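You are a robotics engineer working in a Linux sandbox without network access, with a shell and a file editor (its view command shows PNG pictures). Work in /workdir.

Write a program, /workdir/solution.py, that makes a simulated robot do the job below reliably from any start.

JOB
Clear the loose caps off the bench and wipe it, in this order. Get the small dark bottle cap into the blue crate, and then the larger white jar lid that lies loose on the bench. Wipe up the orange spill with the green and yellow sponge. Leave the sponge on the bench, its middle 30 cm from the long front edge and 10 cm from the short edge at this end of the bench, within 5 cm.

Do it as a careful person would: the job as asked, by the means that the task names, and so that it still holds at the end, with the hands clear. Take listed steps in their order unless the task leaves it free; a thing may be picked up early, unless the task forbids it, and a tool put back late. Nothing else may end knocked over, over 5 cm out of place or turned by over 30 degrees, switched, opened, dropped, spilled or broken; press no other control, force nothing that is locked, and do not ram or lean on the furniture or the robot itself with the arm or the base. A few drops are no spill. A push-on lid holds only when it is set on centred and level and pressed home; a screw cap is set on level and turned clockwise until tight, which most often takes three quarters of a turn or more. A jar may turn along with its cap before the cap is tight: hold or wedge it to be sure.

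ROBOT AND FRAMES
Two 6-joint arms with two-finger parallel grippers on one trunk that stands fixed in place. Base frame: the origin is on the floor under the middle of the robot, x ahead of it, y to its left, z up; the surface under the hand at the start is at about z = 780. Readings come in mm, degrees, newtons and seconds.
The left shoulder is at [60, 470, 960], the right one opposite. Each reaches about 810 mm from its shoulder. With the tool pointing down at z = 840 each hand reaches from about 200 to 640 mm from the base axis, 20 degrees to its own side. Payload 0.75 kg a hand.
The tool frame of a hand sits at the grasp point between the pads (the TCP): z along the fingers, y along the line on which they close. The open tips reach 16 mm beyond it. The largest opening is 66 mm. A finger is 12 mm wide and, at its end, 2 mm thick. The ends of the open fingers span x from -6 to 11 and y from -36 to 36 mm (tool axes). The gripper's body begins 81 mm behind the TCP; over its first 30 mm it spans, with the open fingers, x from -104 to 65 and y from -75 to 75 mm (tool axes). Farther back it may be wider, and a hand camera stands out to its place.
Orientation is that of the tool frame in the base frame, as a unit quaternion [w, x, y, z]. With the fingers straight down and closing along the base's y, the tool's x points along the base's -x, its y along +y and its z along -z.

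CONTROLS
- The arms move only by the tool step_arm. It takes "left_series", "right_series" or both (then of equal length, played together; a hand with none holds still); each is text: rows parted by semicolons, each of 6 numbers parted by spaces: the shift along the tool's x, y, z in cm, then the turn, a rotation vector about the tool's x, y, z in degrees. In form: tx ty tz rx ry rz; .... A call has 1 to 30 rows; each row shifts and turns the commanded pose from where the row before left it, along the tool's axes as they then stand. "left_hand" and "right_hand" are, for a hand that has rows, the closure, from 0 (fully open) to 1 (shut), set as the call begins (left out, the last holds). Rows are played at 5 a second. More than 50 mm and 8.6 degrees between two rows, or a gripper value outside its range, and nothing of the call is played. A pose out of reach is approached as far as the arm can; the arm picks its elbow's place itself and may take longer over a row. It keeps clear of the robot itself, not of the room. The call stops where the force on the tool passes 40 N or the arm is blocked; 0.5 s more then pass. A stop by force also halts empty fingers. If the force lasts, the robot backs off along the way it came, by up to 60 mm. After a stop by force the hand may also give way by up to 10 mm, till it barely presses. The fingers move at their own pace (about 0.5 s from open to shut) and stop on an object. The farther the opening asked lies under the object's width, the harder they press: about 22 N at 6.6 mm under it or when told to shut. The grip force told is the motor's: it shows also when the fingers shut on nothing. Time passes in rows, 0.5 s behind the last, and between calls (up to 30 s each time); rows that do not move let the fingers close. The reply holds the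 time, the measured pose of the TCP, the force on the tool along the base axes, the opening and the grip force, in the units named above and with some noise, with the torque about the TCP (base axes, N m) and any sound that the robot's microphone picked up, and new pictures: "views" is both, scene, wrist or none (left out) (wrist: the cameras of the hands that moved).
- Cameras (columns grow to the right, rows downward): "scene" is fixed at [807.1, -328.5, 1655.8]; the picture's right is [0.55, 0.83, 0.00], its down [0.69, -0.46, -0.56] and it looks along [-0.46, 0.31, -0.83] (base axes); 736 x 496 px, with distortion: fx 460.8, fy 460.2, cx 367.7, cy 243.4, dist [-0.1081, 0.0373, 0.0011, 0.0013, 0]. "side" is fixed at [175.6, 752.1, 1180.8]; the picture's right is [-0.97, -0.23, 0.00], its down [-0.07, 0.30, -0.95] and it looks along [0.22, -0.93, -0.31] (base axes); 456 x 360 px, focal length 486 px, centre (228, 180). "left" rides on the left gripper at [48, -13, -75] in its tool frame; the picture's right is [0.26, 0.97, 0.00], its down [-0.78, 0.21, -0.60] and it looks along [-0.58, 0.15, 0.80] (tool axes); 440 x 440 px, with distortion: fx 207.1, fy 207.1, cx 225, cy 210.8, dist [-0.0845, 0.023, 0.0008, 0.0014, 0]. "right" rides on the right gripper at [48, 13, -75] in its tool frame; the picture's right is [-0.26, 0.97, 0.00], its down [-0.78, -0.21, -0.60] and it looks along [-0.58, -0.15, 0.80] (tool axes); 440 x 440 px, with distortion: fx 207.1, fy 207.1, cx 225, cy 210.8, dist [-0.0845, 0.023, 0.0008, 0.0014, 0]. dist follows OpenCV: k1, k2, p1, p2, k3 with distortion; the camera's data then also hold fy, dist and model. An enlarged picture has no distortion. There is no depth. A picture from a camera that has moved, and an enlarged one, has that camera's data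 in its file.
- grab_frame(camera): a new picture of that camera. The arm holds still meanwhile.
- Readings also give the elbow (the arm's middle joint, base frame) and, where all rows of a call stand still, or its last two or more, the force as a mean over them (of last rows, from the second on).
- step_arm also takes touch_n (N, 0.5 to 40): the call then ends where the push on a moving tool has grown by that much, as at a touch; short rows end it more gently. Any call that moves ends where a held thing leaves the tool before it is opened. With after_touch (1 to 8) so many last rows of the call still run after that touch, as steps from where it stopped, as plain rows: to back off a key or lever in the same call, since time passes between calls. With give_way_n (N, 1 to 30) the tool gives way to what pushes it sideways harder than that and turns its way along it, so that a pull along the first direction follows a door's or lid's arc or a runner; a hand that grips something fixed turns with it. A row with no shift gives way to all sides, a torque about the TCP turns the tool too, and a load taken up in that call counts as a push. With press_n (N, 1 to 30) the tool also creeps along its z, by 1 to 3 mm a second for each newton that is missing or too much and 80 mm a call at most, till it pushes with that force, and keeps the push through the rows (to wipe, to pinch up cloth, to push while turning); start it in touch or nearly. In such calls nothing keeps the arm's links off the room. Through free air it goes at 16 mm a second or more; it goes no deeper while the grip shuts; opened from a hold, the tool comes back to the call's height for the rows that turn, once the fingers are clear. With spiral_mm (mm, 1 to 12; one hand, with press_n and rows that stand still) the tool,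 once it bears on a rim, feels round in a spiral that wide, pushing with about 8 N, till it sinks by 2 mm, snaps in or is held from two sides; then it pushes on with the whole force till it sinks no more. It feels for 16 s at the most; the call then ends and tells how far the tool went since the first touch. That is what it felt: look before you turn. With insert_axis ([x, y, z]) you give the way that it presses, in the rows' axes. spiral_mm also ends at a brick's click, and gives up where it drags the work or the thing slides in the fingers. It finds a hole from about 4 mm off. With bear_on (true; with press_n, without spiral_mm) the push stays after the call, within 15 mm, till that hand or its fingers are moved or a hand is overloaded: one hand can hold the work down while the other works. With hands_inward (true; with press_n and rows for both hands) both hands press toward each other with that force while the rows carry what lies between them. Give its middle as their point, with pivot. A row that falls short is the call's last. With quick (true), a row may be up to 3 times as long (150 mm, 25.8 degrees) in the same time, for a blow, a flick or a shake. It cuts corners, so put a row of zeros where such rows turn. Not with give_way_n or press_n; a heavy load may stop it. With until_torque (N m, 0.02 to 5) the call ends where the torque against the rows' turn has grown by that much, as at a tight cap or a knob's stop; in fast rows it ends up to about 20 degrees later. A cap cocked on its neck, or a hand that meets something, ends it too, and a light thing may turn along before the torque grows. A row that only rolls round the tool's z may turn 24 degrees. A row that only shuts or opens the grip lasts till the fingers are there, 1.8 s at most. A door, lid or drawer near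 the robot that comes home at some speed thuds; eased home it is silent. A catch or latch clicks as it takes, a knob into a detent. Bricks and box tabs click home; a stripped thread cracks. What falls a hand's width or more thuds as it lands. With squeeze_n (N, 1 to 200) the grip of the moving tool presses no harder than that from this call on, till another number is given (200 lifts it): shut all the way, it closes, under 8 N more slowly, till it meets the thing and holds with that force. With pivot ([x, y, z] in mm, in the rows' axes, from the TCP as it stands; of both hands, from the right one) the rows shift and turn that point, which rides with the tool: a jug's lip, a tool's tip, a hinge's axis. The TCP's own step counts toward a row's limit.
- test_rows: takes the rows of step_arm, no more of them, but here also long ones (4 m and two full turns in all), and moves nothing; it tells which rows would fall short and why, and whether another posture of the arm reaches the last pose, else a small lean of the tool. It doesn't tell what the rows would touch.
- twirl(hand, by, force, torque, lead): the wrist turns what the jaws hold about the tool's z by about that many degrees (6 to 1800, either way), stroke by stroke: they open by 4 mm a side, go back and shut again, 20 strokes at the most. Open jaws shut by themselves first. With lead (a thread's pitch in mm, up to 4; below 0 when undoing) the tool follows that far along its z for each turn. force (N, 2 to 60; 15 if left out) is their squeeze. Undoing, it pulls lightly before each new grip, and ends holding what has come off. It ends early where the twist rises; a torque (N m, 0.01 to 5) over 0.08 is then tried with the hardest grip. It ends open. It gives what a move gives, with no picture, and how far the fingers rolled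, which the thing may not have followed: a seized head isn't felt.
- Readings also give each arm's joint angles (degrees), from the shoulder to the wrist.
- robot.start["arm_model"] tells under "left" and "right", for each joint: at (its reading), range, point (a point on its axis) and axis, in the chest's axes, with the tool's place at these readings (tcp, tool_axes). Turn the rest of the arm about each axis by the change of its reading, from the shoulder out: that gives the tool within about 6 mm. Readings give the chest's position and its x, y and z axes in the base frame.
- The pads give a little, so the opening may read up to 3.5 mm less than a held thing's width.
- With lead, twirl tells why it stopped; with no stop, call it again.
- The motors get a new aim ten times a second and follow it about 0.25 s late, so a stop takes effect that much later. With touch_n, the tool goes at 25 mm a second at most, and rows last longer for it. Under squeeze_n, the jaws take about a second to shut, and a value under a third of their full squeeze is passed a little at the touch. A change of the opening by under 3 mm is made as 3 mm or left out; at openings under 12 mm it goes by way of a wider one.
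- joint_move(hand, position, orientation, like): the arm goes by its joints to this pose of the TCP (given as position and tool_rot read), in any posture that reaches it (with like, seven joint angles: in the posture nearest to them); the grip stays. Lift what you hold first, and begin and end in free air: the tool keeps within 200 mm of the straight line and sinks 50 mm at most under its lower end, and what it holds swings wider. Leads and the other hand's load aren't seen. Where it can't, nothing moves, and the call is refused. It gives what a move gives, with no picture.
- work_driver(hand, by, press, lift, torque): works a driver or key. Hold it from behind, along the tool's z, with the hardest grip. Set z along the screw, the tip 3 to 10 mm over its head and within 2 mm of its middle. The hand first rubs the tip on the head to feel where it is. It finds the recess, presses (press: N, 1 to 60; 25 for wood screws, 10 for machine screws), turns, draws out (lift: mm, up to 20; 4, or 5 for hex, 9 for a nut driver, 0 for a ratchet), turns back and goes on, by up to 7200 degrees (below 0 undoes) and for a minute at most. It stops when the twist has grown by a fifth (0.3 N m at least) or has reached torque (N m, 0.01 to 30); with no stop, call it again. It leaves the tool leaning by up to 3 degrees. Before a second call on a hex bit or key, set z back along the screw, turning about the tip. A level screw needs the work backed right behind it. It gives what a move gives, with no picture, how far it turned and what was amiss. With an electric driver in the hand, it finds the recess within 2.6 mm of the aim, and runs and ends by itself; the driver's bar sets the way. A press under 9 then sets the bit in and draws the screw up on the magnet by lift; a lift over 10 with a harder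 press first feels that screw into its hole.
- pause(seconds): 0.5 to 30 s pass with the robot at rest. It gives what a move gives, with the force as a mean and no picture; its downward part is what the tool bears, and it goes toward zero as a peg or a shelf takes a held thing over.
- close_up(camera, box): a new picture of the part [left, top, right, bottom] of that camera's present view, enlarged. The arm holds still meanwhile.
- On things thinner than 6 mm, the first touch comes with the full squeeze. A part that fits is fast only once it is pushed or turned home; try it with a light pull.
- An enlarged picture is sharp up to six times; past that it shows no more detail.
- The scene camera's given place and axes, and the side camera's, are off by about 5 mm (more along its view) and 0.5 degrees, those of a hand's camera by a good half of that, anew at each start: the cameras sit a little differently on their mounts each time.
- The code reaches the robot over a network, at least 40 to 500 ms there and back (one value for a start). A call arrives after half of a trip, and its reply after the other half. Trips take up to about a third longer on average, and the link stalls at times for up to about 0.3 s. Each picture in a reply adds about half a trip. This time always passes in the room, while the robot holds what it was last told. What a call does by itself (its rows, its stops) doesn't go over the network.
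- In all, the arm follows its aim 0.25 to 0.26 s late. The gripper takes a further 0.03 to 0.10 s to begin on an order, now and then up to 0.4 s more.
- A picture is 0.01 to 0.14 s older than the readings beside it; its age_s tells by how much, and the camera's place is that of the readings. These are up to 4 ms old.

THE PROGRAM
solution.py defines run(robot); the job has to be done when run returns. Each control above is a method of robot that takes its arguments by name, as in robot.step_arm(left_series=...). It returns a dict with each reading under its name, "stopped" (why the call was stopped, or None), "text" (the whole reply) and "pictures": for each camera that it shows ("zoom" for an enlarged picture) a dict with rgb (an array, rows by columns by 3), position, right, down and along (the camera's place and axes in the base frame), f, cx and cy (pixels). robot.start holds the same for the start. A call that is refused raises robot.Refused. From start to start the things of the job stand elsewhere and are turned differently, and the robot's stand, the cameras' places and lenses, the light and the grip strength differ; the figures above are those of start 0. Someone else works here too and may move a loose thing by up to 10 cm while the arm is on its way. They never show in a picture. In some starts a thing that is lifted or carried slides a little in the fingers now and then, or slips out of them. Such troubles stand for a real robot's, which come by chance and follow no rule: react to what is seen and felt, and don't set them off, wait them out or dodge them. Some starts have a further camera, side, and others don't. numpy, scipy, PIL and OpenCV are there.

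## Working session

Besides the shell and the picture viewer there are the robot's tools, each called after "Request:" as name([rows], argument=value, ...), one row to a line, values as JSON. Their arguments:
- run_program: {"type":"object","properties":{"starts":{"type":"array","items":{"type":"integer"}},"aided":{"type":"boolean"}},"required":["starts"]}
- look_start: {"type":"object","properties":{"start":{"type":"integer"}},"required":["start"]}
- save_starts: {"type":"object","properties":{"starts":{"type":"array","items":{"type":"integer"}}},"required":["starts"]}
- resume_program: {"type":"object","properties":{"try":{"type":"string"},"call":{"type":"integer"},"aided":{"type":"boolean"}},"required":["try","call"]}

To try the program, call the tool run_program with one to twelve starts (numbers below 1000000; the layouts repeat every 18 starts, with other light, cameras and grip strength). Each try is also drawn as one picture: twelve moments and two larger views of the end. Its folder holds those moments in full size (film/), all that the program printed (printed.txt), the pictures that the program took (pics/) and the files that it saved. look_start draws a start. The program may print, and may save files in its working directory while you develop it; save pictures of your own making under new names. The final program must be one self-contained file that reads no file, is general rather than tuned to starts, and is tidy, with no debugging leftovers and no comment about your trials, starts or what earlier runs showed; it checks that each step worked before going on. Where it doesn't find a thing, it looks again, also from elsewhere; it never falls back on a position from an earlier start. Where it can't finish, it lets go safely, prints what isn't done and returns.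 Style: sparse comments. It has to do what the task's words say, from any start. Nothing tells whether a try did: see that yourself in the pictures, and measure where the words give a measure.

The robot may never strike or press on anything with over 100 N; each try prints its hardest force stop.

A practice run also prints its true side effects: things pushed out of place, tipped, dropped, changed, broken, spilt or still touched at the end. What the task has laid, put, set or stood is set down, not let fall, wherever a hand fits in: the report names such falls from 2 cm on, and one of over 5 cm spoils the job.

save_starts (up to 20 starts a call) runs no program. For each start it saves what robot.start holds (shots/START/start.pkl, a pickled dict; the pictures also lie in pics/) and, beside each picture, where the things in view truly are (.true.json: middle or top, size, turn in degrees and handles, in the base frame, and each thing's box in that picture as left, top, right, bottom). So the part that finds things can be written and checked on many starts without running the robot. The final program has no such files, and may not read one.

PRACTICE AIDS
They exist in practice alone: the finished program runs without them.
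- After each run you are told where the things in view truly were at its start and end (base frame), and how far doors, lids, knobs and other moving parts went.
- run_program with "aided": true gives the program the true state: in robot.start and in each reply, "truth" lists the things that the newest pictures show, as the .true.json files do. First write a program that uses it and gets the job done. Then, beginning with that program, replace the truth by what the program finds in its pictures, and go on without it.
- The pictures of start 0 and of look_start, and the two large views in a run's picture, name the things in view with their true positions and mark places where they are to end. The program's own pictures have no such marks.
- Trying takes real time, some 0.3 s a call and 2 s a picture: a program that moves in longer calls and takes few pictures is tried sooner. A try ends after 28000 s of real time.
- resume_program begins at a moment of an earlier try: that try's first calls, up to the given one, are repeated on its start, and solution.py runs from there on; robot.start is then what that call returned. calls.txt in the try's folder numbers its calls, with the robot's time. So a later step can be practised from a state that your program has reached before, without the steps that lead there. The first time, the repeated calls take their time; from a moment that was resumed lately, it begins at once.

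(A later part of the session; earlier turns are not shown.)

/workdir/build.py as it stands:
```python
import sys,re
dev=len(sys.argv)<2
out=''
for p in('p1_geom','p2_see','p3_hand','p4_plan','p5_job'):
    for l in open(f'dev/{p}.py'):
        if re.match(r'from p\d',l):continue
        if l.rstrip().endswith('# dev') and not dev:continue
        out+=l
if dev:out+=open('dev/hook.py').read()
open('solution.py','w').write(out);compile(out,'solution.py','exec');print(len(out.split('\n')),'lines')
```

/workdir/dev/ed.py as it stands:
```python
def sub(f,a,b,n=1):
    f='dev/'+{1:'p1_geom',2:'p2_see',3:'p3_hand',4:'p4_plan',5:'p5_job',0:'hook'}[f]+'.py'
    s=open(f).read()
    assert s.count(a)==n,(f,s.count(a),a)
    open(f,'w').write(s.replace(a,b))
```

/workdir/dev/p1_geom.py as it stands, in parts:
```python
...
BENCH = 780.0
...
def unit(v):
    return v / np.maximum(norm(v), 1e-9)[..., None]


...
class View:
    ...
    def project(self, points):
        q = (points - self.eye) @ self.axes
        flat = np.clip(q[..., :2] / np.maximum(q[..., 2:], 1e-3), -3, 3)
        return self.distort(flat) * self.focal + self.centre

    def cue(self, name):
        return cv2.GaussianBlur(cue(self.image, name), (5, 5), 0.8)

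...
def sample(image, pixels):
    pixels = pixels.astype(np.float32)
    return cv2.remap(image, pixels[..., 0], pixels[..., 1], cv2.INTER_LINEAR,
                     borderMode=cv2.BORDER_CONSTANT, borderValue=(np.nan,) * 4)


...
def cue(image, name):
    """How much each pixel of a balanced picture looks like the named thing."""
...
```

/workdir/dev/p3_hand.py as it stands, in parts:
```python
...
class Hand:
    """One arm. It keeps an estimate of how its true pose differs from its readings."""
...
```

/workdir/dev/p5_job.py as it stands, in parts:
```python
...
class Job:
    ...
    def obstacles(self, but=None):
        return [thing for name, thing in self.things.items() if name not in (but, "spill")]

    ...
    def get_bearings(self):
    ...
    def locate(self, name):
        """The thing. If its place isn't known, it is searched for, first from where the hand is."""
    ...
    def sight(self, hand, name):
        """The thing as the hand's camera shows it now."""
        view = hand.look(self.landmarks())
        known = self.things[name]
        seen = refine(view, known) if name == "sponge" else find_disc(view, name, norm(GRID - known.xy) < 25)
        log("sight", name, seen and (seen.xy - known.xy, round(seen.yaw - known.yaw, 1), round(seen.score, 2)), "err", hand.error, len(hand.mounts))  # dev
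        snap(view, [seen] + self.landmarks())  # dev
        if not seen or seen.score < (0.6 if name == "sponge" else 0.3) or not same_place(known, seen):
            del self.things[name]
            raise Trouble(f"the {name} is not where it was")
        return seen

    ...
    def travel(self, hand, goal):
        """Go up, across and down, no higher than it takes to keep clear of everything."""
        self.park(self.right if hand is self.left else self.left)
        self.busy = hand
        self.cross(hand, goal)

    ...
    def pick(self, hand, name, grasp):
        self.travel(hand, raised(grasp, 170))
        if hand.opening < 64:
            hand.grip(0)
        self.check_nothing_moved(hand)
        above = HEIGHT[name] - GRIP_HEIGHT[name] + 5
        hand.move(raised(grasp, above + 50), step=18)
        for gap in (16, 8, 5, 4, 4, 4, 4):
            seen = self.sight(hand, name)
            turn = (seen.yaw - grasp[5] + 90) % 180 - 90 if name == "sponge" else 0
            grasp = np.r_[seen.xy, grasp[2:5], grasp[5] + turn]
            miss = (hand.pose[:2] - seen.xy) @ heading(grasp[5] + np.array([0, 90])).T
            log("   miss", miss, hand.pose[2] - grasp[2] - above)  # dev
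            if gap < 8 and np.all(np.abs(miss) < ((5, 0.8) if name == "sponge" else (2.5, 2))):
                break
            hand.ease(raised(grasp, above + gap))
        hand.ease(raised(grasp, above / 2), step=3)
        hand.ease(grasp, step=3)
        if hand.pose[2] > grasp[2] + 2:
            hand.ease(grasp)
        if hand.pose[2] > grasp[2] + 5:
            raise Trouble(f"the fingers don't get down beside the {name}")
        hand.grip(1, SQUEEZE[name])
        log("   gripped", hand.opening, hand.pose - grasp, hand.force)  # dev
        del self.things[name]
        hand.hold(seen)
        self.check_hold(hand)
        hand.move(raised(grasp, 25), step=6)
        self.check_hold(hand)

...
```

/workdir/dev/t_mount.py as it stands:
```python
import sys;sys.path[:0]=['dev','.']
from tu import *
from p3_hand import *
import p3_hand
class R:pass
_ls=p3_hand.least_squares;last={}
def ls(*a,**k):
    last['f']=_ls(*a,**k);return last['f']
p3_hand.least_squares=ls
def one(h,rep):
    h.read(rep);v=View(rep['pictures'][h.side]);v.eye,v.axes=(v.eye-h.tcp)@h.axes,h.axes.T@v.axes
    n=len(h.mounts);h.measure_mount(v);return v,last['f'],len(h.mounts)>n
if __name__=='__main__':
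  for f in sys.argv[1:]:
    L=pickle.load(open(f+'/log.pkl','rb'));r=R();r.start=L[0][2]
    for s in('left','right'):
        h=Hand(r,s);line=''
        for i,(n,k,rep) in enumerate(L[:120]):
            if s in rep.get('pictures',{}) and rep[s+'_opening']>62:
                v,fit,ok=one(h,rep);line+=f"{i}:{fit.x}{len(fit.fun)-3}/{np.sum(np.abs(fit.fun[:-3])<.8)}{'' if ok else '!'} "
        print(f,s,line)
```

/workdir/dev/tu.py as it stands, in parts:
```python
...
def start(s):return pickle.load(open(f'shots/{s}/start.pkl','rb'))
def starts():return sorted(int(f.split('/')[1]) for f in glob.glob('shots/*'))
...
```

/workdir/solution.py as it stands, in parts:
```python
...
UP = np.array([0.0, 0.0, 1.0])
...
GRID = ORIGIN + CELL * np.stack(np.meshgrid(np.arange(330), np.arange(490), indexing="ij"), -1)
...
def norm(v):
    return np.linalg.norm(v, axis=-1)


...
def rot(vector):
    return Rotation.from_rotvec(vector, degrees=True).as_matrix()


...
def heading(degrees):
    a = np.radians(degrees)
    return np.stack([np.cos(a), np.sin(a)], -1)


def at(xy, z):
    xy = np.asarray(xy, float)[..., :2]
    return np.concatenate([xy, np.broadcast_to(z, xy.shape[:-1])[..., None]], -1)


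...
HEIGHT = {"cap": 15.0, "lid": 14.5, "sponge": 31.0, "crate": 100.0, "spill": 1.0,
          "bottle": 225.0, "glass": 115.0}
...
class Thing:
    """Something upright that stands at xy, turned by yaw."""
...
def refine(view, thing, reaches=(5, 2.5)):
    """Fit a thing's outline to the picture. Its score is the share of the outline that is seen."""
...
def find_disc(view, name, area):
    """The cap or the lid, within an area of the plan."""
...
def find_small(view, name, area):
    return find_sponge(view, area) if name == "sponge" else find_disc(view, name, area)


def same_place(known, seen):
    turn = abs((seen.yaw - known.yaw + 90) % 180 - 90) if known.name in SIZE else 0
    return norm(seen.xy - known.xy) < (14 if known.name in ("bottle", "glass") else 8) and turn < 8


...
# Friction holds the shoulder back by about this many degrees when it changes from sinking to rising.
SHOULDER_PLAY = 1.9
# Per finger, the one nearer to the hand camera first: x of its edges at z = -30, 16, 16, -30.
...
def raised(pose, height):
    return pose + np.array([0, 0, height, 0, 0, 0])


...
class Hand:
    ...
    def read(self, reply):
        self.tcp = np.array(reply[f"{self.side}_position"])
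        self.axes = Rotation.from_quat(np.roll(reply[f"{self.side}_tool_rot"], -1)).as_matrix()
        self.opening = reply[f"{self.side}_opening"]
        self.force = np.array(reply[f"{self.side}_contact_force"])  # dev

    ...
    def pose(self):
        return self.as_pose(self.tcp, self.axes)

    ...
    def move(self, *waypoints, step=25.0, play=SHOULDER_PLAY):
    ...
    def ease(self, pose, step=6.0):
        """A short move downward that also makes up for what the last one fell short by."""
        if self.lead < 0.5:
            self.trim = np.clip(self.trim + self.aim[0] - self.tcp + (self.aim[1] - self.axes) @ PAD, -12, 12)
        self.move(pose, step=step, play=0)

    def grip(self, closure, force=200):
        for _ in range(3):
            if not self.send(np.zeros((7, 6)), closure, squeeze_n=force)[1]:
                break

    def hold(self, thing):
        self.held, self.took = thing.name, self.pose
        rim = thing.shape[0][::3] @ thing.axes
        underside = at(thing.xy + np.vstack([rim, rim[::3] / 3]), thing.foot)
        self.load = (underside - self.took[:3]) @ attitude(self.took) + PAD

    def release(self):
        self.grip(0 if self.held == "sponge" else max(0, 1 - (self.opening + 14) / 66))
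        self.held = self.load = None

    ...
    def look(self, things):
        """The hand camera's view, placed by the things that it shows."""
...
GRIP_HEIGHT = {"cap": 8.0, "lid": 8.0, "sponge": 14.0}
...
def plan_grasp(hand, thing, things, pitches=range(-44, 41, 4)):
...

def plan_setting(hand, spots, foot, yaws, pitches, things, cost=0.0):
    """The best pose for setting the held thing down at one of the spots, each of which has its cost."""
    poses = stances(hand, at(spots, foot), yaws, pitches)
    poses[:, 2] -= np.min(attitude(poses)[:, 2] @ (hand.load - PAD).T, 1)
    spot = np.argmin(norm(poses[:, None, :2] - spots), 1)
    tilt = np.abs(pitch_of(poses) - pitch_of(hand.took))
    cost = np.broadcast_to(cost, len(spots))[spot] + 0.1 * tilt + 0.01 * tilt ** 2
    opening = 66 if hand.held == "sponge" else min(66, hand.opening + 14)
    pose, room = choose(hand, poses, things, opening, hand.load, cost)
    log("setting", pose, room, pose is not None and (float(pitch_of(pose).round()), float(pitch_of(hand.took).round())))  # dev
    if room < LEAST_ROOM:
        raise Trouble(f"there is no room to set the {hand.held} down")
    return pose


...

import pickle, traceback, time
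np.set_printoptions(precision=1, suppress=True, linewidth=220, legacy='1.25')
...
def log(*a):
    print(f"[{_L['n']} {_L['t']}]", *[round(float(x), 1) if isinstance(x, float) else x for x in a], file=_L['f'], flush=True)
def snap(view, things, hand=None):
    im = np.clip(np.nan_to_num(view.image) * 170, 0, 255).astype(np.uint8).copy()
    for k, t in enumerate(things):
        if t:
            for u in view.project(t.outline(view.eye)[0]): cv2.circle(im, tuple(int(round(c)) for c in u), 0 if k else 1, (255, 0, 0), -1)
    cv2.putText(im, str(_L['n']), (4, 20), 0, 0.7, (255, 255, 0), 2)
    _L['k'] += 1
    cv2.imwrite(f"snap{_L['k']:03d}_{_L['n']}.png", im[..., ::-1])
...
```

```bash
cd /workdir && python - <<'E'
import sys;sys.path.insert(0,'dev')
from ed import sub
sub(3,'''        points, shift = np.array(points), np.zeros(3)
        for reach in (10, 5, 3):
            pixels, normals, found = find_edges(view, "finger", points - shift, np.array(tangents), reach)
            fit = least_squares(lambda x: np.r_[np.sum((view.project(points - x) - pixels) * normals, 1)[found], x / 8],
                                shift, loss="cauchy")
            shift = fit.x
        if np.sum(np.abs(fit.fun[:-3]) < 0.8) > 0.7 * len(points):
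            self.mounts.append(shift)
''','''        points, tangents = np.array(points), np.array(tangents)
        shifts = GUESSES[:, :3] * 5
        pixels, normals = view.project(points - shifts[:, None]), edge_normals(view, points, tangents)
        darkness = [sample(view.cue("finger"), pixels + d * normals) for d in (-3, 3)]
        shift = shifts[np.argmax(np.clip(np.nan_to_num(darkness[0] - darkness[1]), -0.15, 0.15).sum(1))]
        for reach in (5, 3):
            pixels, normals, found = find_edges(view, "finger", points - shift, tangents, reach)
            fit = least_squares(lambda x: np.r_[np.sum((view.project(points - x) - pixels) * normals, 1)[found], x / 8],
                                shift, loss="cauchy")
            shift = fit.x
        if np.sum(np.abs(fit.fun[:-3]) < 1) > 0.62 * len(points):
            self.mounts.append(shift)
''')
sub(3,'''        guesses = np.random.default_rng(0).normal(size=(1200, 7))
''','')
sub(3,"tries = x + width * guesses","tries = x + width * GUESSES")
sub(3,'''

class Trouble(''','''GUESSES = np.random.default_rng(0).normal(size=(1500, 7))


class Trouble(''')
sub(2,'''def find_edges(view, name, points, tangents, reach):
    """Near each projected outline point, the pixel where the cue falls off outward."""
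    pixels = view.project(points)
    along = unit(view.project(points + 0.5 * tangents) - pixels)
    normals = np.c_[along[:, 1], -along[:, 0]]
''','''def edge_normals(view, points, tangents):
    along = unit(view.project(points + 0.5 * tangents) - view.project(points))
    return np.c_[along[:, 1], -along[:, 0]]


def find_edges(view, name, points, tangents, reach):
    """Near each projected outline point, the pixel where the cue falls off outward."""
    pixels, normals = view.project(points), edge_normals(view, points, tangents)
''')
E
python dev/t_mount.py runs/006_start20 runs/006_start19; python - <<'E'
import sys;sys.path[:0]=['dev','.']
from t_mount import *
for s in starts():
    r=R();r.start=start(s);line=f'{s}: '
    for k in('left','right'):
        v,fit,ok=one(Hand(r,k),r.start);line+=f"{fit.x}{len(fit.fun)-3}/{np.sum(np.abs(fit.fun[:-3])<1)}{'' if ok else '!'} "
    print(line,end='  ')
E
```

```text
runs/006_start20 left 0:[-5.1 -3.7 -0.6]39/31 2:[-5.1 -3.7 -0.5]38/31 33:[-4.1 -3.5 -0.3]34/24 35:[-4.5 -3.3 -0.5]38/30 37:[-4.6 -3.7 -0.9]37/30 39:[-2.4 -6.3 -6.2]24/20! 51:[-3.4 -2.8 -3.3]30/25! 85:[-4.5 -3.4 -0.4]32/27! 87:[-4.8 -3.7 -0.1]41/32 89:[-5.1 -3.5 -0.2]40/35 91:[-5.  -3.4 -0.1]37/32 115:[-4.8 -3.6 -0.1]41/32 
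runs/006_start20 right 0:[ 0.4 -3.5  0.3]42/40 3:[ 0.4 -3.5  0.3]40/39 7:[-0.2 -3.2  0.3]44/44 9:[-0.5 -3.1  0.6]45/45 11:[-0.7 -3.   0.6]43/43 13:[-0.2 -3.2  0.4]45/45 58:[ 0.4 -3.4  0.7]43/43 60:[ 0.3 -3.1  0.6]44/44 62:[ 0.6 -3.5  0.8]44/44 64:[ 0.4 -3.4  0.7]43/43 79:[ 0.2 -2.3  0.3]36/36 
runs/006_start19 left 0:[ 4.4 -1.5 -7.3]41/39 2:[ 4.4 -1.4 -7.1]41/39 86:[ 4.6 -1.1 -6.9]41/37 88:[ 4.4 -1.5 -7.2]44/42 90:[ 4.2 -1.5 -7. ]43/41 92:[ 4.3 -1.5 -7.2]44/41 114:[ 4.5 -1.4 -7.3]41/37 118:[ 4.8 -1.8 -7.4]44/42 
runs/006_start19 right 0:[-1.7 -4.5  3. ]43/38 3:[-1.7 -4.6  2.8]43/39 7:[-1.8 -5.3  2.7]40/36 9:[-2.1 -5.7  2.7]35/31 11:[-2.2 -5.4  3. ]38/34 13:[-2.1 -5.1  3.1]34/30 16:[-2.2 -5.3  2.8]32/28 20:[-2.1 -5.1  2.9]39/33 22:[-2.2 -5.2  3. ]38/34 24:[-2.2 -5.3  2.9]38/35 26:[-1.8 -5.4  2.9]42/36 29:[-2.1 -5.2  2.8]38/32 33:[-1.9 -5.   2.8]38/34 35:[-2.  -4.8  2.8]35/31 37:[-2.2 -5.4  2.8]36/30 39:[-2.1 -5.4  3. ]38/35 58:[-2.2 -5.1  2.7]36/27 60:[-2.  -5.4  2.6]33/32 62:[-1.7 -4.9  2.3]42/40 64:[-1.8 -5.   2.8]43/39 80:[-2.6 -4.9  3.2]40/37 
0: [ 0.7  3.5 -5.3]44/44 [ 1.7 -4.2  1. ]35/35   1: [-0.2  5.5 -2.1]37/32 [-0.7  0.5  0.3]43/43   2: [-0.5 -1.9 -3.1]44/44 [-2.9 -0.4  2. ]41/38   3: [ 0.3  0.1 -3.7]45/45 [-0.8 -1.2 -0.1]40/40   4: [ 1.9 -0.8  0.8]36/34 [ 3.4  0.5 -3.7]40/40   5: [-2.3 -1.9 -1.7]41/40 [-0.5 -2.2 -1. ]45/45   6: [ 0.3 -4.1 -3.9]41/41 [-0.9 -1.  -2.8]42/40   7: [ 1.  -0.1  0.3]44/44 [ 2.  -0.6 -3. ]41/41   8: [-4.   0.7  4.1]40/39 [ 2.8  2.9 -4.4]42/41   9: [-1.5 -0.6 -2. ]40/40 [-2.4 -0.1  1.8]42/42   10: [-0.2  2.8 -0.9]44/44 [ 2.6 -0.6 -4. ]40/39   11: [-0.4 -2.7  1.8]40/34 [-1.7 -0.4 -0.6]41/41   12: [ 1.1 -1.  -3.2]39/39 [-0.4 -0.9  4.8]38/38   13: [ 1.3 -1.   1.2]41/38 [-2.4 -1.6  0.2]42/41   14: [-0.9  1.3 -0.2]39/39 [-2.1 -0.9 -0.9]45/43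   15: [ 3.3  0.2 -6.8]43/43 [ 1.8 -0.2 -2.8]40/40   16: [-1.7 -1.1  0.9]43/43 [1.9 3.  0.2]42/37   17: [-0.5 -0.1 -0.8]46/46 [ 0.7 -1.1 -4.4]42/42   
```

```bash
cd /workdir && sed -i 's/> 0.62 \* len(points)/> 0.55 * len(points)/' dev/p3_hand.py; for s in 19 25; do echo == $s; awk '/strokes/{p=1} p' runs/006_start$s/out.txt | cut -c1-170; done
```

```text
== 19
[96 197.5] strokes 27.9 (6, array([ 408.8,  150.5,  792.1,   -0.6,    0.2, -105. ]), array([ 425.6,   15.2,  792.1,   -0.6,    0.2, -105. ]))
[96 197.5] travel left [ 408.8  150.5  817.1   -0.6    0.2 -105. ] via 819.0 margin 77.0
[97 199.9]       true sponge [411. 150. 811.] 
[97 199.9]       moved left 8 [ 406.6  154.1  812.2   -0.7    0.2 -104.8] off [-2.2  3.6 -4.9 -0.1 -0. ] lead 0.0 F [-9.2  9.   1.7] 30.4
[98 201.3]       true sponge [414. 146. 805.] 
[98 201.3]       moved left 4 [ 410.   150.1  806.1   -1.1   -0.1 -105.1] off [ 1.2 -0.3  4.  -0.5 -0.3] lead 0.0 F [-4.4  3.6  4.1] 30.4
[99 202.7]       true sponge [417. 144. 796.] 
[99 202.7]       moved left 4 [ 412.9  147.3  791.5   -1.6   -0.8 -104.9] off [ 4.1 -3.1  6.4 -1.  -1. ] lead 0.0 F [ 1.8 -0.5 11.8] 30.7
[100 209.3]       true sponge [423.  82. 796.] 
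[101 215.1]       true sponge [440.  16. 796.] 
[101 215.1]       moved left 56 [ 434.1   18.4  790.5   -1.1   -0.9 -104.7] off [ 8.5  3.2  5.4 -0.2 -0.8] lead 0.0 F [-17.1  25.5   7.8] 30.7
[102 221.7]       true sponge [423.  66. 796.] 
[103 227.5]       true sponge [411. 131. 796.] 
[103 227.5]       moved left 56 [ 406.8  137.1  788.1   -2.1   -0.5 -105.4] off [ -2.  -13.3   3.   -1.4  -0.7] lead 0.9 F [ 11.5 -16.4   3.3] 30.7
[104 229.4]       true sponge [410. 144. 810.] 
[104 229.4]       moved left 7 [ 405.5  148.7  810.5   -0.8    0.1 -105. ] off [-3.3 -1.8 -6.6 -0.2 -0.1] lead 1.9 F [ 2.  -2.4 -8.5] 30.4
[104 229.4] setting [543.3 172.  794.6  -3.7   0.  -90. ] 26.7 (-4.0, -1.0)
[104 229.4] travel left [543.3 172.  819.6  -3.7   0.  -90. ] via 819.6 margin 14.3
[105 232.9]       true sponge [542. 164. 814.] 
[105 232.9]       moved left 12 [539.6 170.5 815.4  -3.6  -0.2 -90.3] off [-3.7 -1.4 -4.2  0.1 -0.2] lead 0.0 F [-23.7  13.5   0.2] 30.4
[107 233.6] wet 0 of 3996
[107 233.6] wet 0 of 3996
[108 234.7]       true sponge [542. 164. 808.] 
[108 234.7]       moved left 1 [539.5 170.2 808.9  -3.5   0.4 -90.1] off [-3.8 -1.8 -3.7  0.2  0.4] lead 0.0 F [-22.4  12.7   1.9] 30.4
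[109 235.9]       true sponge [548. 163. 803.] 
[109 235.9]       moved left 3 [545.3 170.3 803.9  -4.   -0.2 -90. ] off [ 2.  -1.7  2.3 -0.4 -0.2] lead 0.0 F [-4.8  2.9  4.2] 30.4
[110 237.3]       true sponge [547. 164. 797.] 
[110 237.3]       moved left 4 [544.9 170.4 795.4  -4.3  -0.4 -90. ] off [ 1.7 -1.6  2.3 -0.6 -0.4] lead 0.0 F [ 5.2 -4.1  6.8] 30.7
[110 237.3]    put [ 1.7 -1.6  0.8 -0.6 -0.4  0. ] [ 5.2 -4.1  6.8]
[112 241.7]       true sponge [543. 164. 796.] 
[112 241.7]       moved left 8 [540.1 173.9 815.1  -3.7   0.5 -90.1] off [-3.2  2.  -9.5 -0.   0.5] lead 1.9 F [-1.3  1.2 -8.7] 65.7
[113 243.5]       true sponge [558. 167. 796.] 
[113 243.5]       moved left 6 [540.4 174.1 875.3  -3.8   0.6 -90.2] off [-2.8  2.1 -9.3 -0.1  0.6] lead 1.9 F [-1.4  0.3 -7.8] 65.7
[115 244.2] survey sponge [(array([556.9, 171.3]), 93, 0.8), (array([556.2, 172.4]), 93, 0.66)] was None
[115 244.2] travel left [487.8  83.7 980.    0.   20.    0. ] via 980.0 margin 29.2
[117 252.2]       moved left 32 [488.1  88.1 978.3 -15.5  -0.7   0.1] off [ 0.3  4.4 -1.7 -0.  -0.3] lead 0.0 F [-5.4  3.5  1.1] 65.7
[119 252.9] wet 0 of 3996
[119 252.9] wet 0 of 3996
[119 252.9] sponge off [13.7 -0.6]
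[119 252.9] travel left [ 250.  390. 1060.    0.    0.    0.] via 1060.0 margin 77.0
[120 258.5]       moved left 23 [ 246.6  393.3 1061.7   -1.4   -1.7   -0. ] off [-3.4  3.3  1.7 -1.4 -1.7] lead 1.9 F [ 9.8 -4.8  6.5] 65.7
[120 258.5] real 514.3
== 25
[70 170.8] strokes 23.4 (8, array([407.4, -32.5, 792.4,   0.4,  -0.4,  45. ]), array([364.5,  10.4, 792.4,   0.4,  -0.4,  45. ]))
[70 170.8] travel left [407.4 -32.5 817.4   0.4  -0.4  45. ] via 819.0 margin 42.4
[71 174.8]       true sponge [404. -27. 810.] 
[71 174.8]       moved left 15 [405.3 -28.7 812.1  -6.7  -5.2  44.8] off [-2.   3.8 -5.3  0.3 -0. ] lead 0.0 F [-15.2  24.6   2. ] 29.4
[72 176.4]       true sponge [407. -34. 802.] 
[72 176.4]       moved left 4 [408.8 -35.2 804.4  -7.2  -5.4  45. ] off [ 1.4 -2.7  2.  -0.4 -0.4] lead 0.0 F [-13.4  21.6   2.2] 29.4
[73 178.0]       true sponge [406. -33. 796.] 
[73 178.0]       moved left 4 [407.8 -35.1 791.   -7.6  -5.7  44.9] off [ 0.4 -2.7  5.6 -0.9 -0.7] lead 0.0 F [ 11.1 -17.1  10. ] 30.2
[74 184.9]       true sponge [412.   1. 796.] 
[75 191.7]       true sponge [423.  69. 796.] 
[76 194.3]       true sponge [369.  15. 796.] 
[76 194.3]       moved left 69 [370.7  12.5 790.8  -0.3  -1.4  45.5] off [ 6.2  2.2  5.4 -0.7 -1. ] lead 0.0 F [-11.4  22.9   8.1] 29.6
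[77 201.2]       true sponge [397.  14. 796.] 
[78 207.9]       true sponge [460.  20. 797.] 
[79 210.5]       true sponge [412. -30. 797.] 
[79 210.5]       moved left 69 [413.3 -32.3 794.7  -7.2  -6.   45.3] off [ 5.9  0.2  9.3 -0.5 -1. ] lead 0.9 F [ 6.9 -8.1  5.4] 29.4
[80 212.7]       true sponge [406. -29. 803.] 
[80 212.7]       moved left 7 [407.4 -29.9 805.   -6.7  -5.1  45.3] off [  0.1   2.6 -12.4   0.3   0.1] lead 1.1 F [ 16.1 -23.4  -5.3] 29.4
[80 212.7] setting [552.4 115.2 799.5  -0.   -9.5   0. ] 36.0 (-10.0, -1.0)
[80 212.7] travel left [552.4 115.2 824.5  -0.   -9.5   0. ] via 824.5 margin 13.6
[81 217.2]       true sponge [547. 114. 820.] 
[81 217.2]       moved left 17 [549.9 114.  821.7  -0.5  -9.4   0.2] off [-2.5 -1.2 -2.8 -0.5  0.1] lead 0.0 F [-25.2  21.6   0.1] 29.4
[83 218.2] wet 0 of 4368
[83 218.2] wet 0 of 4368
[84 219.9]       true sponge [548. 114. 818.] 
[84 219.9]       moved left 1 [550.9 113.5 819.8  -0.6  -9.7   0.1] off [-1.4 -1.7  2.3 -0.6 -0.2] lead 0.0 F [ 4.9 -4.6  5.8] 29.4
[85 221.3]       true sponge [549. 116. 803.] 
[85 221.3]       moved left 3 [551.2 115.  805.   -0.5  -9.6  -0. ] off [-1.2 -0.2 -1.5 -0.5 -0. ] lead 0.0 F [ 5.8 -5.2  4.6] 29.4
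[86 223.0]       true sponge [550. 116. 798.] 
[86 223.0]       moved left 4 [552.7 115.6 798.6  -0.5  -9.6   0.1] off [ 0.3  0.4  0.6 -0.5 -0. ] lead 0.0 F [-6.1  4.5  5.6] 29.4
[86 223.0]    put [ 0.3  0.4 -0.9 -0.5 -0.   0.1] [-6.1  4.5  5.6]
[87 225.4]       true sponge [551. 116. 796.] 
[88 227.8]       true sponge [550. 119. 796.] 
[88 227.8]       moved left 8 [550.5 118.3 815.9   0.1  -8.9  -0.2] off [ -1.9   3.1 -13.7   0.1   0.6] lead 1.9 F [-0.6  0.9 -8.5] 66.0
[89 229.8]       moved left 6 [552.4 116.7 878.9  -1.9 -11.5  -0.1] off [  0.    1.4 -10.6   0.    0.4] lead 1.9 F [ 9.  -8.2 -5. ] 66.0
[91 230.8] survey sponge [(array([552.9, 117.3]), 176, 0.7), (array([553.2, 118.3]), 177, 0.82)] was None
[91 230.8] travel left [494.4  27.5 980.    0.   20.    0. ] via 980.0 margin 31.0
[92 236.3]       moved left 20 [494.7  33.6 977.1 -24.3  -6.8   0.2] off [ 0.3  6.1 -2.9  0.2  0.1] lead 0.0 F [-13.2  12.5  -2.2] 66.0
[94 237.3] wet 0 of 4368
[94 237.3] wet 0 of 4368
[94 237.3] sponge off [0.8 3.1]
[94 237.3] travel left [ 250.  390. 1060.    0.    0.    0.] via 1060.0 margin 66.4
[95 243.8]       moved left 25 [ 249.7  392.9 1060.5   -1.7   -1.6    0.1] off [-0.3  2.9  0.5 -1.7 -1.6] lead 1.9 F [10.2 -5.5  5.7] 66.0
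[95 243.8] real 491.8
```

```bash
cd /workdir && for s in 19 20 25 31; do echo -n "$s: "; grep "moved.*lead 1.9" runs/006_start$s/out.txt | sed 's/[][]/ /g' | awk '$8<900{printf "%s:%s ", substr($4,1,1), $15}'; echo; done
python - <<'E'
import sys;sys.path.insert(0,'dev')
from ed import sub
sub(3,"SHOULDER_PLAY = 1.9","SHOULDER_PLAY = 2.6")
sub(3,'''        rim = thing.shape[0][::3] @ thing.axes
        underside = at(thing.xy + np.vstack([rim, rim[::3] / 3]), thing.foot)''','''        along, rim = heading(self.took[5]), thing.shape[0][::3] @ thing.axes
        middle = self.took[:2] + along * (along @ (thing.xy - self.took[:2]))
        underside = at(middle + np.vstack([rim, rim[::3] / 3]), thing.foot)''')
sub(4,'''def plan_setting(''','''def way_in(hand, name, grasp):
    """Poses that lead the open fingers from just above the thing to the grasp."""
    above = HEIGHT[name] - GRIP_HEIGHT[name] + 5
    if name != "sponge":
        return np.array([raised(grasp, above * share) for share in (1, 0.5, 0)])
    # The sponge is as wide as the open hand and tips over if a fingertip catches its edge. So the hand
    # rolls, lowers one finger beside it and keeps nudging it along while the other finger comes down.
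    along, across = heading(grasp[5] + np.array([0, 90]))
    side = np.copysign(1, across @ (grasp[:2] - hand.shoulder[:2]))
    poses = []
    for nudge, depth, roll in [(-9, 0, 16), (-9, 9, 16), (3, 9, 16), (6, 7, 10), (11, 6, 0), (12, above, 0)]:
        shift = rot(UP * roll)[:2, :2] @ (33, 5) - (33, 5) + (nudge, above - depth)
        poses.append(grasp + np.r_[side * shift[0] * across, shift[1], side * roll * along, 0])
    return np.array(poses)


def plan_setting(''')
s=open('dev/p5_job.py').read()
a=s.index('        above = HEIGHT[name] - GRIP_HEIGHT[name] + 5');b=s.index('        if hand.pose[2] > grasp[2] + 2:')
s=s[:a]+'''        hand.move(raised(way_in(hand, name, grasp)[0], 50), step=18, play=0)
        for gap in (16, 7, 4, 3):
            seen = self.sight(hand, name)
            turn = (seen.yaw - grasp[5] + 90) % 180 - 90 if name == "sponge" else 0
            way = way_in(hand, name, np.r_[seen.xy, grasp[2:5], grasp[5] + turn])
            log("   miss", (hand.pose - way[0])[:3])  # dev
            if gap < 7 and norm(hand.pose[:2] - way[0, :2]) < 2.5:
                break
            hand.ease(raised(way[0], gap))
        for grasp in way[1:]:
            hand.ease(grasp, step=3)
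'''+s[b:]
open('dev/p5_job.py','w').write(s)
sub(5,'''        seen = refine(view, known) if name == "sponge" else find_disc(view, name, norm(GRID - known.xy) < 25)
''','''        seen = refine(view, known)
''')
sub(5,'''        if not seen or seen.score < (0.6 if name == "sponge" else 0.3) or not same_place(known, seen):
''','''        recognised = seen.score > 0.72 or find_small(view, name, norm(GRID - known.xy) < (70 if name == "sponge" else 8))
        if not (recognised and same_place(known, seen)):
''')
E
cat > dev/exp1.py <<'E'

def run(robot):
    job = Job(robot); job.get_bearings(); hand = job.left
    def tr(tag):
        r = robot.calls[-1][2]
        for t in r['truth']:
            if t['name'] == 'sponge': log('  T', tag, t['centre'], t['top_z'], 'hand', hand.pose, 'off', (hand.pose - hand.aimed)[:3]); return t
    for k, (dz, dl) in enumerate([(0, 0), (-4, 0), (3, -3), (-3, 3), (0, -4), (0, 4)]):
        sponge = job.locate('sponge')
        grasp, room = plan_grasp(hand, sponge, job.obstacles('sponge'))
        job.travel(hand, raised(way_in(hand, 'sponge', grasp)[0], 40))
        for gap in (16, 7):
            seen = job.sight(hand, 'sponge')
            turn = (seen.yaw - grasp[5] + 90) % 180 - 90
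            way = way_in(hand, 'sponge', np.r_[seen.xy, grasp[2:5], grasp[5] + turn])
            hand.ease(raised(way[0], gap))
        push = unit(way[2, :2] - way[1, :2])
        way[:, :2] += push * dl; way[:-1, 2] += dz
        log('CYCLE', k, dz, dl)
        for i, g in enumerate(way[1:]):
            hand.ease(g, step=3); t = tr(i)
            if k == 0: snap(hand.look([]), [])
        if t['top_z'] > 830: return
        if k == 0:
            for d in (6, -6, 6, -6, 0):
                hand.ease(g + np.r_[push * d, 0, 0, 0, 0], step=3)
                v = hand.look([]); s = refine(v, Thing('sponge', hand.pose[:2], seen.yaw)); log('  slack', d, round(float((s.xy - hand.pose[:2]) @ push), 2), s.yaw - hand.pose[5])
        hand.grip(1, 12); del job.things['sponge']; hand.hold(seen); tr('grip')
        hand.move(raised(g, 25), step=6); tr('lift')
        p = np.array([470, 190, hand.took[2], 0, 0, [55, 55, -35, -35, 10, 55][k]]); job.travel(hand, raised(p, 25))
        hand.move(raised(p, 18), step=14, play=0); hand.ease(raised(p, 7)); hand.ease(raised(p, -1.5), step=3)
        job.let_go_at['sponge'] = hand.pose[:2]; hand.release(); tr('released')
        for h in (8, 16, 24, 32, 70):
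            hand.move(raised(p, h), step=5); tr(f'up{h}')
E
cat > bexp.py <<'E'
import sys,subprocess
subprocess.run(['python','build.py'])
s=open('solution.py').read();k=s.index('import pickle, traceback')
open('solution.py','w').write(s[:k]+open(sys.argv[1]).read()+'\n'+s[k:])
E
python bexp.py dev/exp1.py
```

```text
19: r:-10. r:-9.1 r:-11.1 r:-3.3 r:-4.1 r:-9.2 r:-4.7 r:-4.3 l:-4.7 l:-6.6 l:-9.5 l:-9.3 
20: r:-9.7 r:-7.6 r:-8.5 l:-5.3 l:4.7 l:-6.5 l:-6.8 r:-11.5 r:-6.2 r:-5.7 l:-8. l:-5. l:-12.1 l:-10.5 
25: r:-7.8 r:-2.4 r:-1.8 r:-7.2 r:-2.8 r:-3.2 l:-10.7 l:-13.7 l:-10.6 
31: r:-6.9 r:-14.8 r:-15.2 l:-15.6 l:-8.5 l:-9.1 r:-12.2 r:-9.3 r:-9.2 l:-9.1 l:-3.6 l:-13.1 l:-8.3 
1290 lines
```

Request:
run_program(starts=[20], aided=true)

```text
start 20: the program ran to its end; ended at 186 s after 100 calls; force stops 0; side effects: sponge was dropped, not set down; picture: runs/007_start20/film.png
truly, at the start (base frame, mm): lid middle [400.0, -20.0, 788.0], turned -90.0 degrees; sample crate middle [481.0, -193.0, 830.0], turned -96.0 degrees; lid middle [540.0, -20.0, 787.0], turned -90.0 degrees; sponge middle [435.0, 200.0, 796.0]; lab bench middle [777.0, -1615.0, 390.0], turned -90.0 degrees; sample bag middle [562.0, -134.0, 845.0], turned -6.0 degrees; sample bag middle [567.0, -149.0, 848.0], turned -6.0 degrees; sample bag middle [557.0, -184.0, 845.0], turned -6.0 degrees; sample bag middle [571.0, -172.0, 841.0], turned -6.0 degrees; sample bag middle [561.0, -208.0, 837.0], turned -6.0 degrees; sample bag middle [551.0, -242.0, 836.0], turned -6.0 degrees; sample bag middle [566.0, -220.0, 842.0], turned -6.0 degrees
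truly, at the end (base frame, mm): lid middle [400.0, -20.0, 788.0], turned -90.0 degrees; sample crate middle [481.0, -193.0, 830.0], turned -96.0 degrees; lid middle [540.0, -20.0, 787.0], turned -90.0 degrees; sponge middle [540.0, 149.0, 796.0]; lab bench middle [777.0, -1615.0, 390.0], turned -90.0 degrees; drinking glass middle [689.0, 71.0, 838.0], turned -90.0 degrees; sample bag middle [562.0, -134.0, 845.0], turned -6.0 degrees; drink bottle middle [713.0, -99.0, 892.0], turned 69.0 degrees; sample bag middle [567.0, -149.0, 848.0], turned -6.0 degrees; sample bag middle [388.0, -492.0, 783.0], turned 2.0 degrees; sample bag middle [571.0, -172.0, 841.0], turned -6.0 degrees; sample bag middle [557.0, -184.0, 845.0], turned -6.0 degrees; sample bag middle [432.0, -538.0, 790.0], turned -6.0 degrees; sample bag middle [461.0, -495.0, 783.0], turned 2.0 degrees; sample bag middle [561.0, -208.0, 837.0], turned -6.0 degrees; sample bag middle [566.0, -220.0, 842.0], turned -6.0 degrees
CRASH  File "solution.py", line 1321, in run
    try: _run(spy)
         ~~~~^^^^^
  File "solution.py", line 1267, in run
    seen = job.sight(hand, 'sponge')
  File "solution.py", line 1028, in sight
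    raise Trouble(f"the {name} is not where it was")
<run_path>.Trouble: the sponge is not where it was
```

```bash
cd /workdir && grep -E "CYCLE|  T |slack|Error|TEXT|Trouble" runs/007_start20/out.txt | sed 's/^\[[0-9]* [0-9.]*\]//; s/  */ /g' | cut -c1-150
```

```text
 CYCLE 0 0 0
 T 0 [435.0, 200.0, 796.0] 812.0 hand [412.9 195.9 815.1 -0.7 -16.1 -90.4] off [ 1.2 -0.6 -0.8]
 T 1 [435.0, 200.0, 796.0] 812.0 hand [419.3 199.3 811.9 -0.4 -15.9 -90.5] off [-4.4 2.9 -4. ]
 T 2 [439.0, 199.0, 798.0] 815.0 hand [427.2 196.2 814.2 -0.5 -10.4 -90.4] off [-0.8 -0.2 -0.5]
 T 3 [444.0, 200.0, 797.0] 813.0 hand [433.7 196.7 809.4 -0.3 -0. -90.4] off [-0.7 0.4 -0.6]
 T 4 [447.0, 199.0, 796.0] 812.0 hand [436.3 195.8 796.5 -0.2 0.1 -90.4] off [ 0.9 -0.6 2.5]
 slack 6 -0.1 177.2
 slack -6 0.8 180.6
 slack 6 0.6 180.9
 slack -6 0.5 181.3
 slack 0 0.4 181.6
 T grip [443.0, 194.0, 797.0] 814.0 hand [431.1 196.1 793.2 0.5 1.3 -90.1] off [-4.3 -0.3 -0.8]
 T lift [447.0, 192.0, 838.0] 855.0 hand [434.4 194. 833.9 -0.5 -0.3 -90.2] off [-1. -2.4 14.9]
 T released [487.0, 207.0, 796.0] 812.0 hand [469.6 191.2 790.3 -0.6 -0.1 54.9] off [-0.4 1.2 -1.4]
 T up8 [486.0, 208.0, 796.0] 812.0 hand [468.9 192. 800. -0.5 -0. 54.8] off [-1.1 2. -1.2]
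 T up16 [485.0, 208.0, 796.0] 812.0 hand [468.3 192.3 807.6 -0.4 0.1 54.8] off [-1.7 2.3 -1.6]
 T up24 [485.0, 208.0, 796.0] 812.0 hand [468.1 192.3 815.3 -0.4 0.1 54.8] off [-1.9 2.3 -1.9]
 T up32 [484.0, 208.0, 799.0] 817.0 hand [468.8 192.2 822.4 -0.5 0.1 54.7] off [-1.2 2.2 -2.8]
 T up70 [478.0, 211.0, 796.0] 812.0 hand [467.7 193.1 861.3 -0.5 0.1 54.8] off [-2.3 3.1 -1.9]
 CYCLE 1 -4 0
 T 0 [478.0, 211.0, 796.0] 812.0 hand [457.5 209.8 812.5 -10.5 -12.9 51.8] off [0.8 0.7 0.6]
 T 1 [477.0, 212.0, 796.0] 812.0 hand [463. 206. 806.9 -10.3 -12.4 52. ] off [-3.1 4.4 -5. ]
 T 2 [481.0, 208.0, 798.0] 815.0 hand [468.8 198.1 810.6 -6.6 -7.9 51.9] off [-0.7 -0.9 -0.1]
 T 3 [487.0, 206.0, 796.0] 812.0 hand [475.3 194.9 806.3 -0.3 0.1 52.2] off [ 0.9 -0.1 0.3]
 T 4 [489.0, 205.0, 796.0] 812.0 hand [476.6 193.8 796.4 -0.3 -0.1 52.2] off [ 1.3 -0.6 2.4]
 T grip [489.0, 204.0, 796.0] 812.0 hand [477.2 193.3 795.5 -0.4 -0.1 51.8] off [ 1.9 -1.1 1.5]
 T lift [488.0, 205.0, 818.0] 837.0 hand [475.7 193.8 821.8 -0.5 -0. 51.7] off [ 0.5 -0.6 2.8]
 T released [483.0, 200.0, 796.0] 812.0 hand [469.6 189.9 792.5 -0.3 -0.2 55.1] off [-0.4 -0.1 -1.5]
 T up8 [482.0, 200.0, 796.0] 812.0 hand [469.2 189.9 802.6 -0.5 -0.3 55.1] off [-0.8 -0.1 -0.9]
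 T up16 [482.0, 201.0, 797.0] 813.0 hand [468.5 190.5 810.2 -0.5 -0.3 55. ] off [-1.5 0.5 -1.3]
 T up24 [480.0, 200.0, 800.0] 819.0 hand [467.6 191. 817. -0.6 -0.2 55. ] off [-2.4 1. -2.5]
 T up32 [481.0, 200.0, 805.0] 830.0 hand [467.5 191. 824.1 -0.5 -0.1 55. ] off [-2.5 1. -3.4]
 T up70 [490.0, 197.0, 796.0] 812.0 hand [467.2 191.2 863.3 -0.6 -0.2 55. ] off [-2.8 1.2 -2.2]
 CYCLE 2 3 -3
 T 0 [490.0, 197.0, 796.0] 812.0 hand [463.6 192.7 818.3 -10.2 -13.1 52.1] off [-0.3 -0.6 -0.6]
 T 1 [490.0, 197.0, 796.0] 812.0 hand [469.9 189.2 814.2 -10.1 -12.6 52.2] off [-3.6 3.3 -4.7]
 T 2 [491.0, 197.0, 796.0] 812.0 hand [477.5 185.1 816.6 -6.6 -7.8 52.4] off [ 0.6 1.8 -1. ]
 T 3 [495.0, 193.0, 797.0] 814.0 hand [481.5 178.4 813.6 -0.4 0.1 52.3] off [-0.4 -1. 0.6]
 T 4 [497.0, 190.0, 796.0] 812.0 hand [483.9 177.4 797. -0.3 -0. 52.4] off [ 1.2 -1.4 3. ]
 T grip [497.0, 190.0, 796.0] 813.0 hand [483.9 176.9 796.4 -0.5 -0. 52.1] off [ 1.2 -1.9 2.4]
 T lift [497.0, 190.0, 816.0] 837.0 hand [483.4 177.4 821.8 -0.6 -0. 52.3] off [ 0.7 -1.4 2.8]
 T released [484.0, 205.0, 796.0] 812.0 hand [469.5 190.5 792.5 -0.4 -0.2 -34.9] off [-0.5 0.5 -2.3]
 T up8 [484.0, 206.0, 796.0] 812.0 hand [467.6 191.3 800.4 -0.5 -0. -34.8] off [-2.4 1.3 -3.9]
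 T up16 [484.0, 206.0, 796.0] 812.0 hand [467.5 191.2 808.7 -0.3 0.1 -34.9] off [-2.5 1.2 -3.6]
 T up24 [485.0, 206.0, 799.0] 818.0 hand [467.2 191.1 816.9 -0.3 0.2 -34.9] off [-2.8 1.1 -3.4]
 T up32 [486.0, 207.0, 803.0] 827.0 hand [467.8 191. 825.2 -0.5 -0.1 -34.9] off [-2.2 1. -3.1]
 T up70 [488.0, 211.0, 836.0] 864.0 hand [467.1 191.2 862.6 -0.6 0. -35.2] off [-2.9 1.2 -3.7]
 TEXT ['heard: thud']
 raise Trouble(f"the {name} is not where it was")
<run_path>.Trouble: the sponge is not where it was
```

```bash
cd /workdir && cat > dev/exp2.py <<'E'

def run(robot):
    job = Job(robot); job.get_bearings(); hand = job.left
    def tr(tag):
        r = robot.calls[-1][2]
        for t in r['truth']:
            if t['name'] == 'sponge': log('  T', tag, np.array(t['centre']), t['top_z'], 'hand', hand.pose[:3], 'off', (hand.pose - hand.aimed)[:3], hand.opening); return t
    for k, (dz, dl, offc, high, yaw) in enumerate([(0, 0, 0, 0, -35), (0, 3, 14, 4, -35), (-3, -3, 14, 4, 55), (3, 0, 0, 4, 55), (0, -4, 0, 4, -90)]):
        sponge = job.locate('sponge')
        grasp, room = plan_grasp(hand, sponge, job.obstacles('sponge'))
        job.travel(hand, raised(way_in(hand, 'sponge', grasp)[0], 40))
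        for gap in (10,):
            seen = job.sight(hand, 'sponge')
            turn = (seen.yaw - grasp[5] + 90) % 180 - 90
            way = way_in(hand, 'sponge', np.r_[seen.xy - offc * heading(grasp[5]), grasp[2:5], grasp[5] + turn])
            hand.ease(raised(way[0], gap))
        push = unit(way[2, :2] - way[1, :2])
        way[:, :2] += push * dl; way[:-1, 2] += dz; way[-1, 2] += high
        log('CYCLE', k, dz, dl, offc, high, yaw)
        tops = []
        for i, g in enumerate(way[1:]):
            hand.ease(g, step=3); tops += [t['top_z'] for t in robot.calls[-1][2]['truth'] if t['name'] == 'sponge']
        log('  T tops', tops)
        if tops[-1] > 830: return
        hand.grip(1, 12); del job.things['sponge']; hand.hold(seen); tr('grip')
        hand.move(raised(g, 25), step=6); tr('lift')
        if k < 2: snap(hand.look([]), [])
        p = np.array([470, 190, hand.took[2], 0, 0, yaw]); job.travel(hand, raised(p, 25))
        hand.move(raised(p, 18), step=14, play=0); hand.ease(raised(p, 7)); hand.ease(raised(p, 0), step=3)
        job.let_go_at['sponge'] = hand.pose[:2]; hand.release(); tr('released')
        out = p.copy(); out[:2] -= (62 - offc) * heading(yaw); out[2] = BENCH + 7
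        hand.move(out, step=6, play=0); tr('out')
        if k < 2: snap(hand.look([]), [])
        hand.move(raised(out, 60), step=8); tr('up')
E
python bexp.py dev/exp2.py
```

```text
1290 lines
```

Request:
run_program(starts=[20], aided=true)

```text
start 20: the program ran to its end; ended at 212 s after 104 calls; force stops 0; side effects: none; picture: runs/008_start20/film.png
truly, at the start (base frame, mm): lid middle [400.0, -20.0, 788.0], turned -90.0 degrees; sample crate middle [481.0, -193.0, 830.0], turned -96.0 degrees; lid middle [540.0, -20.0, 787.0], turned -90.0 degrees; sponge middle [435.0, 200.0, 796.0]; lab bench middle [777.0, -1615.0, 390.0], turned -90.0 degrees; sample bag middle [562.0, -134.0, 845.0], turned -6.0 degrees; sample bag middle [567.0, -149.0, 848.0], turned -6.0 degrees; sample bag middle [557.0, -184.0, 845.0], turned -6.0 degrees; sample bag middle [571.0, -172.0, 841.0], turned -6.0 degrees; sample bag middle [561.0, -208.0, 837.0], turned -6.0 degrees; sample bag middle [551.0, -242.0, 836.0], turned -6.0 degrees; sample bag middle [566.0, -220.0, 842.0], turned -6.0 degrees
truly, at the end (base frame, mm): lid middle [400.0, -20.0, 788.0], turned -90.0 degrees; sample crate middle [481.0, -193.0, 830.0], turned -96.0 degrees; lid middle [540.0, -20.0, 787.0], turned -90.0 degrees; sponge middle [478.0, 210.0, 796.0]; lab bench middle [777.0, -1615.0, 390.0], turned -90.0 degrees; drinking glass middle [689.0, 71.0, 838.0], turned -90.0 degrees; sample bag middle [388.0, -492.0, 783.0], turned 2.0 degrees; sample bag middle [432.0, -538.0, 790.0], turned -6.0 degrees; sample bag middle [461.0, -495.0, 783.0], turned 2.0 degrees; sample bag middle [551.0, -242.0, 836.0], turned -6.0 degrees; sample bag middle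 [562.0, -134.0, 845.0], turned -6.0 degrees; sample bag middle [566.0, -220.0, 842.0], turned -6.0 degrees; sample bag middle [561.0, -208.0, 837.0], turned -6.0 degrees; sample bag middle [567.0, -149.0, 848.0], turned -6.0 degrees; sample bag middle [557.0, -184.0, 845.0], turned -6.0 degrees; drink bottle middle [713.0, -99.0, 892.0], turned 69.0 degrees
```

```bash
cd /workdir && grep -E "CYCLE|  T |slack|Error|TEXT|Trouble" runs/008_start20/out.txt | sed 's/^\[[0-9]* [0-9.]*\]//; s/  */ /g' | cut -c1-150
```

```text
 CYCLE 0 0 0 0 0 -35
 T tops [812.0, 812.0, 814.0, 812.0, 812.0]
 T grip [449. 200. 796.] 813.0 hand [437.7 195.3 796.1] off [ 2.3 -1. 2.1] 35.5
 T lift [448. 201. 819.] 837.0 hand [436.3 196.2 821.8] off [ 1. -0.1 2.8] 32.5
 T released [485. 195. 796.] 812.0 hand [471.8 189.9 795.3] off [ 1.8 -0.1 -0.8] 66.0
 T out [484. 195. 796.] 812.0 hand [426.1 219.2 786.2] off [ 6.9 -6.4 -0.8] 66.0
 T up [484. 195. 796.] 812.0 hand [418.6 224.7 848.2] off [-0.6 -0.9 1.2] 66.0
 CYCLE 1 0 3 14 4 -35
 T tops [812.0, 812.0, 812.0, 821.0, 826.0]
 TEXT ['stopped in row 4 (left hand): the held thing left the tool; the commanded pose is now the measured one']
 T grip [472. 150. 807.] 834.0 hand [457.6 184. 811.1] off [-0. -0.1 -0. ] 0.0
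 T lift [470. 150. 830.] 859.0 hand [456.6 184.7 833.8] off [ 3.5 -1.8 10.8] 0.0
 T released [468. 133. 796.] 812.0 hand [470.8 190.7 811. ] off [ 0.8 0.7 -0.1] 65.8
 T out [451. 170. 819.] 871.0 hand [434. 219.6 780.1] off [ 3.3 2. -6.9] 65.7
 T up [508. 175. 796.] 812.0 hand [429.3 220.6 846.7] off [-1.4 3. -0.3] 65.8
 CYCLE 2 -3 -3 14 4 55
 T tops [812.0, 812.0, 812.0, 812.0, 812.0]
 T grip [516. 172. 797.] 813.0 hand [511.3 180.4 799.3] off [ 1.5 -0.7 1.3] 34.0
 T lift [516. 172. 819.] 838.0 hand [510.9 180.6 827.1] off [ 1.1 -0.6 4.1] 28.9
 T released [493. 210. 796.] 812.0 hand [470. 190.3 797.6] off [-0. 0.3 -1.7] 66.0
 T out [492. 209. 796.] 812.0 hand [445.2 157.6 786.1] off [ 2.8 6.9 -0.9] 66.0
 T up [492. 209. 796.] 812.0 hand [438.8 152.7 843.5] off [-3.6 2. -3.5] 66.0
 CYCLE 3 3 0 0 4 55
 T tops [812.0, 812.0, 815.0, 815.0, 812.0]
 T grip [503. 200. 797.] 813.0 hand [493.1 191.6 797.8] off [ 1. -2.3 -0.2] 33.8
 T lift [502. 201. 819.] 838.0 hand [491.8 192.2 824.8] off [-0.3 -1.6 1.8] 28.9
 T released [479. 198. 796.] 812.0 hand [469. 190.3 796.6] off [-1. 0.3 -1.2] 66.0
 T out [479. 198. 796.] 812.0 hand [434.9 141.9 785.1] off [ 0.5 2.6 -1.9] 66.0
 T up [479. 198. 796.] 812.0 hand [431.8 143.7 844. ] off [-2.7 4.4 -3. ] 66.0
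 CYCLE 4 0 -4 0 4 -90
 T tops [812.0, 812.0, 812.0, 813.0, 812.0]
 T grip [486. 192. 796.] 813.0 hand [477.1 182.6 798.1] off [ 1.6 -1.2 0.1] 33.0
 T lift [486. 192. 817.] 838.0 hand [477.1 182.6 824.2] off [ 1.6 -1.2 1.2] 28.8
 T released [480. 203. 796.] 812.0 hand [469.3 190.2 796.6] off [-0.7 0.2 -1.5] 65.8
 T out [477. 209. 796.] 812.0 hand [465.9 235.2 783.8] off [ -4.1 -16.8 -3.2] 66.0
 T up [478. 210. 796.] 812.0 hand [465.1 253.5 844.5] off [-4.9 1.5 -2.5] 65.8
```

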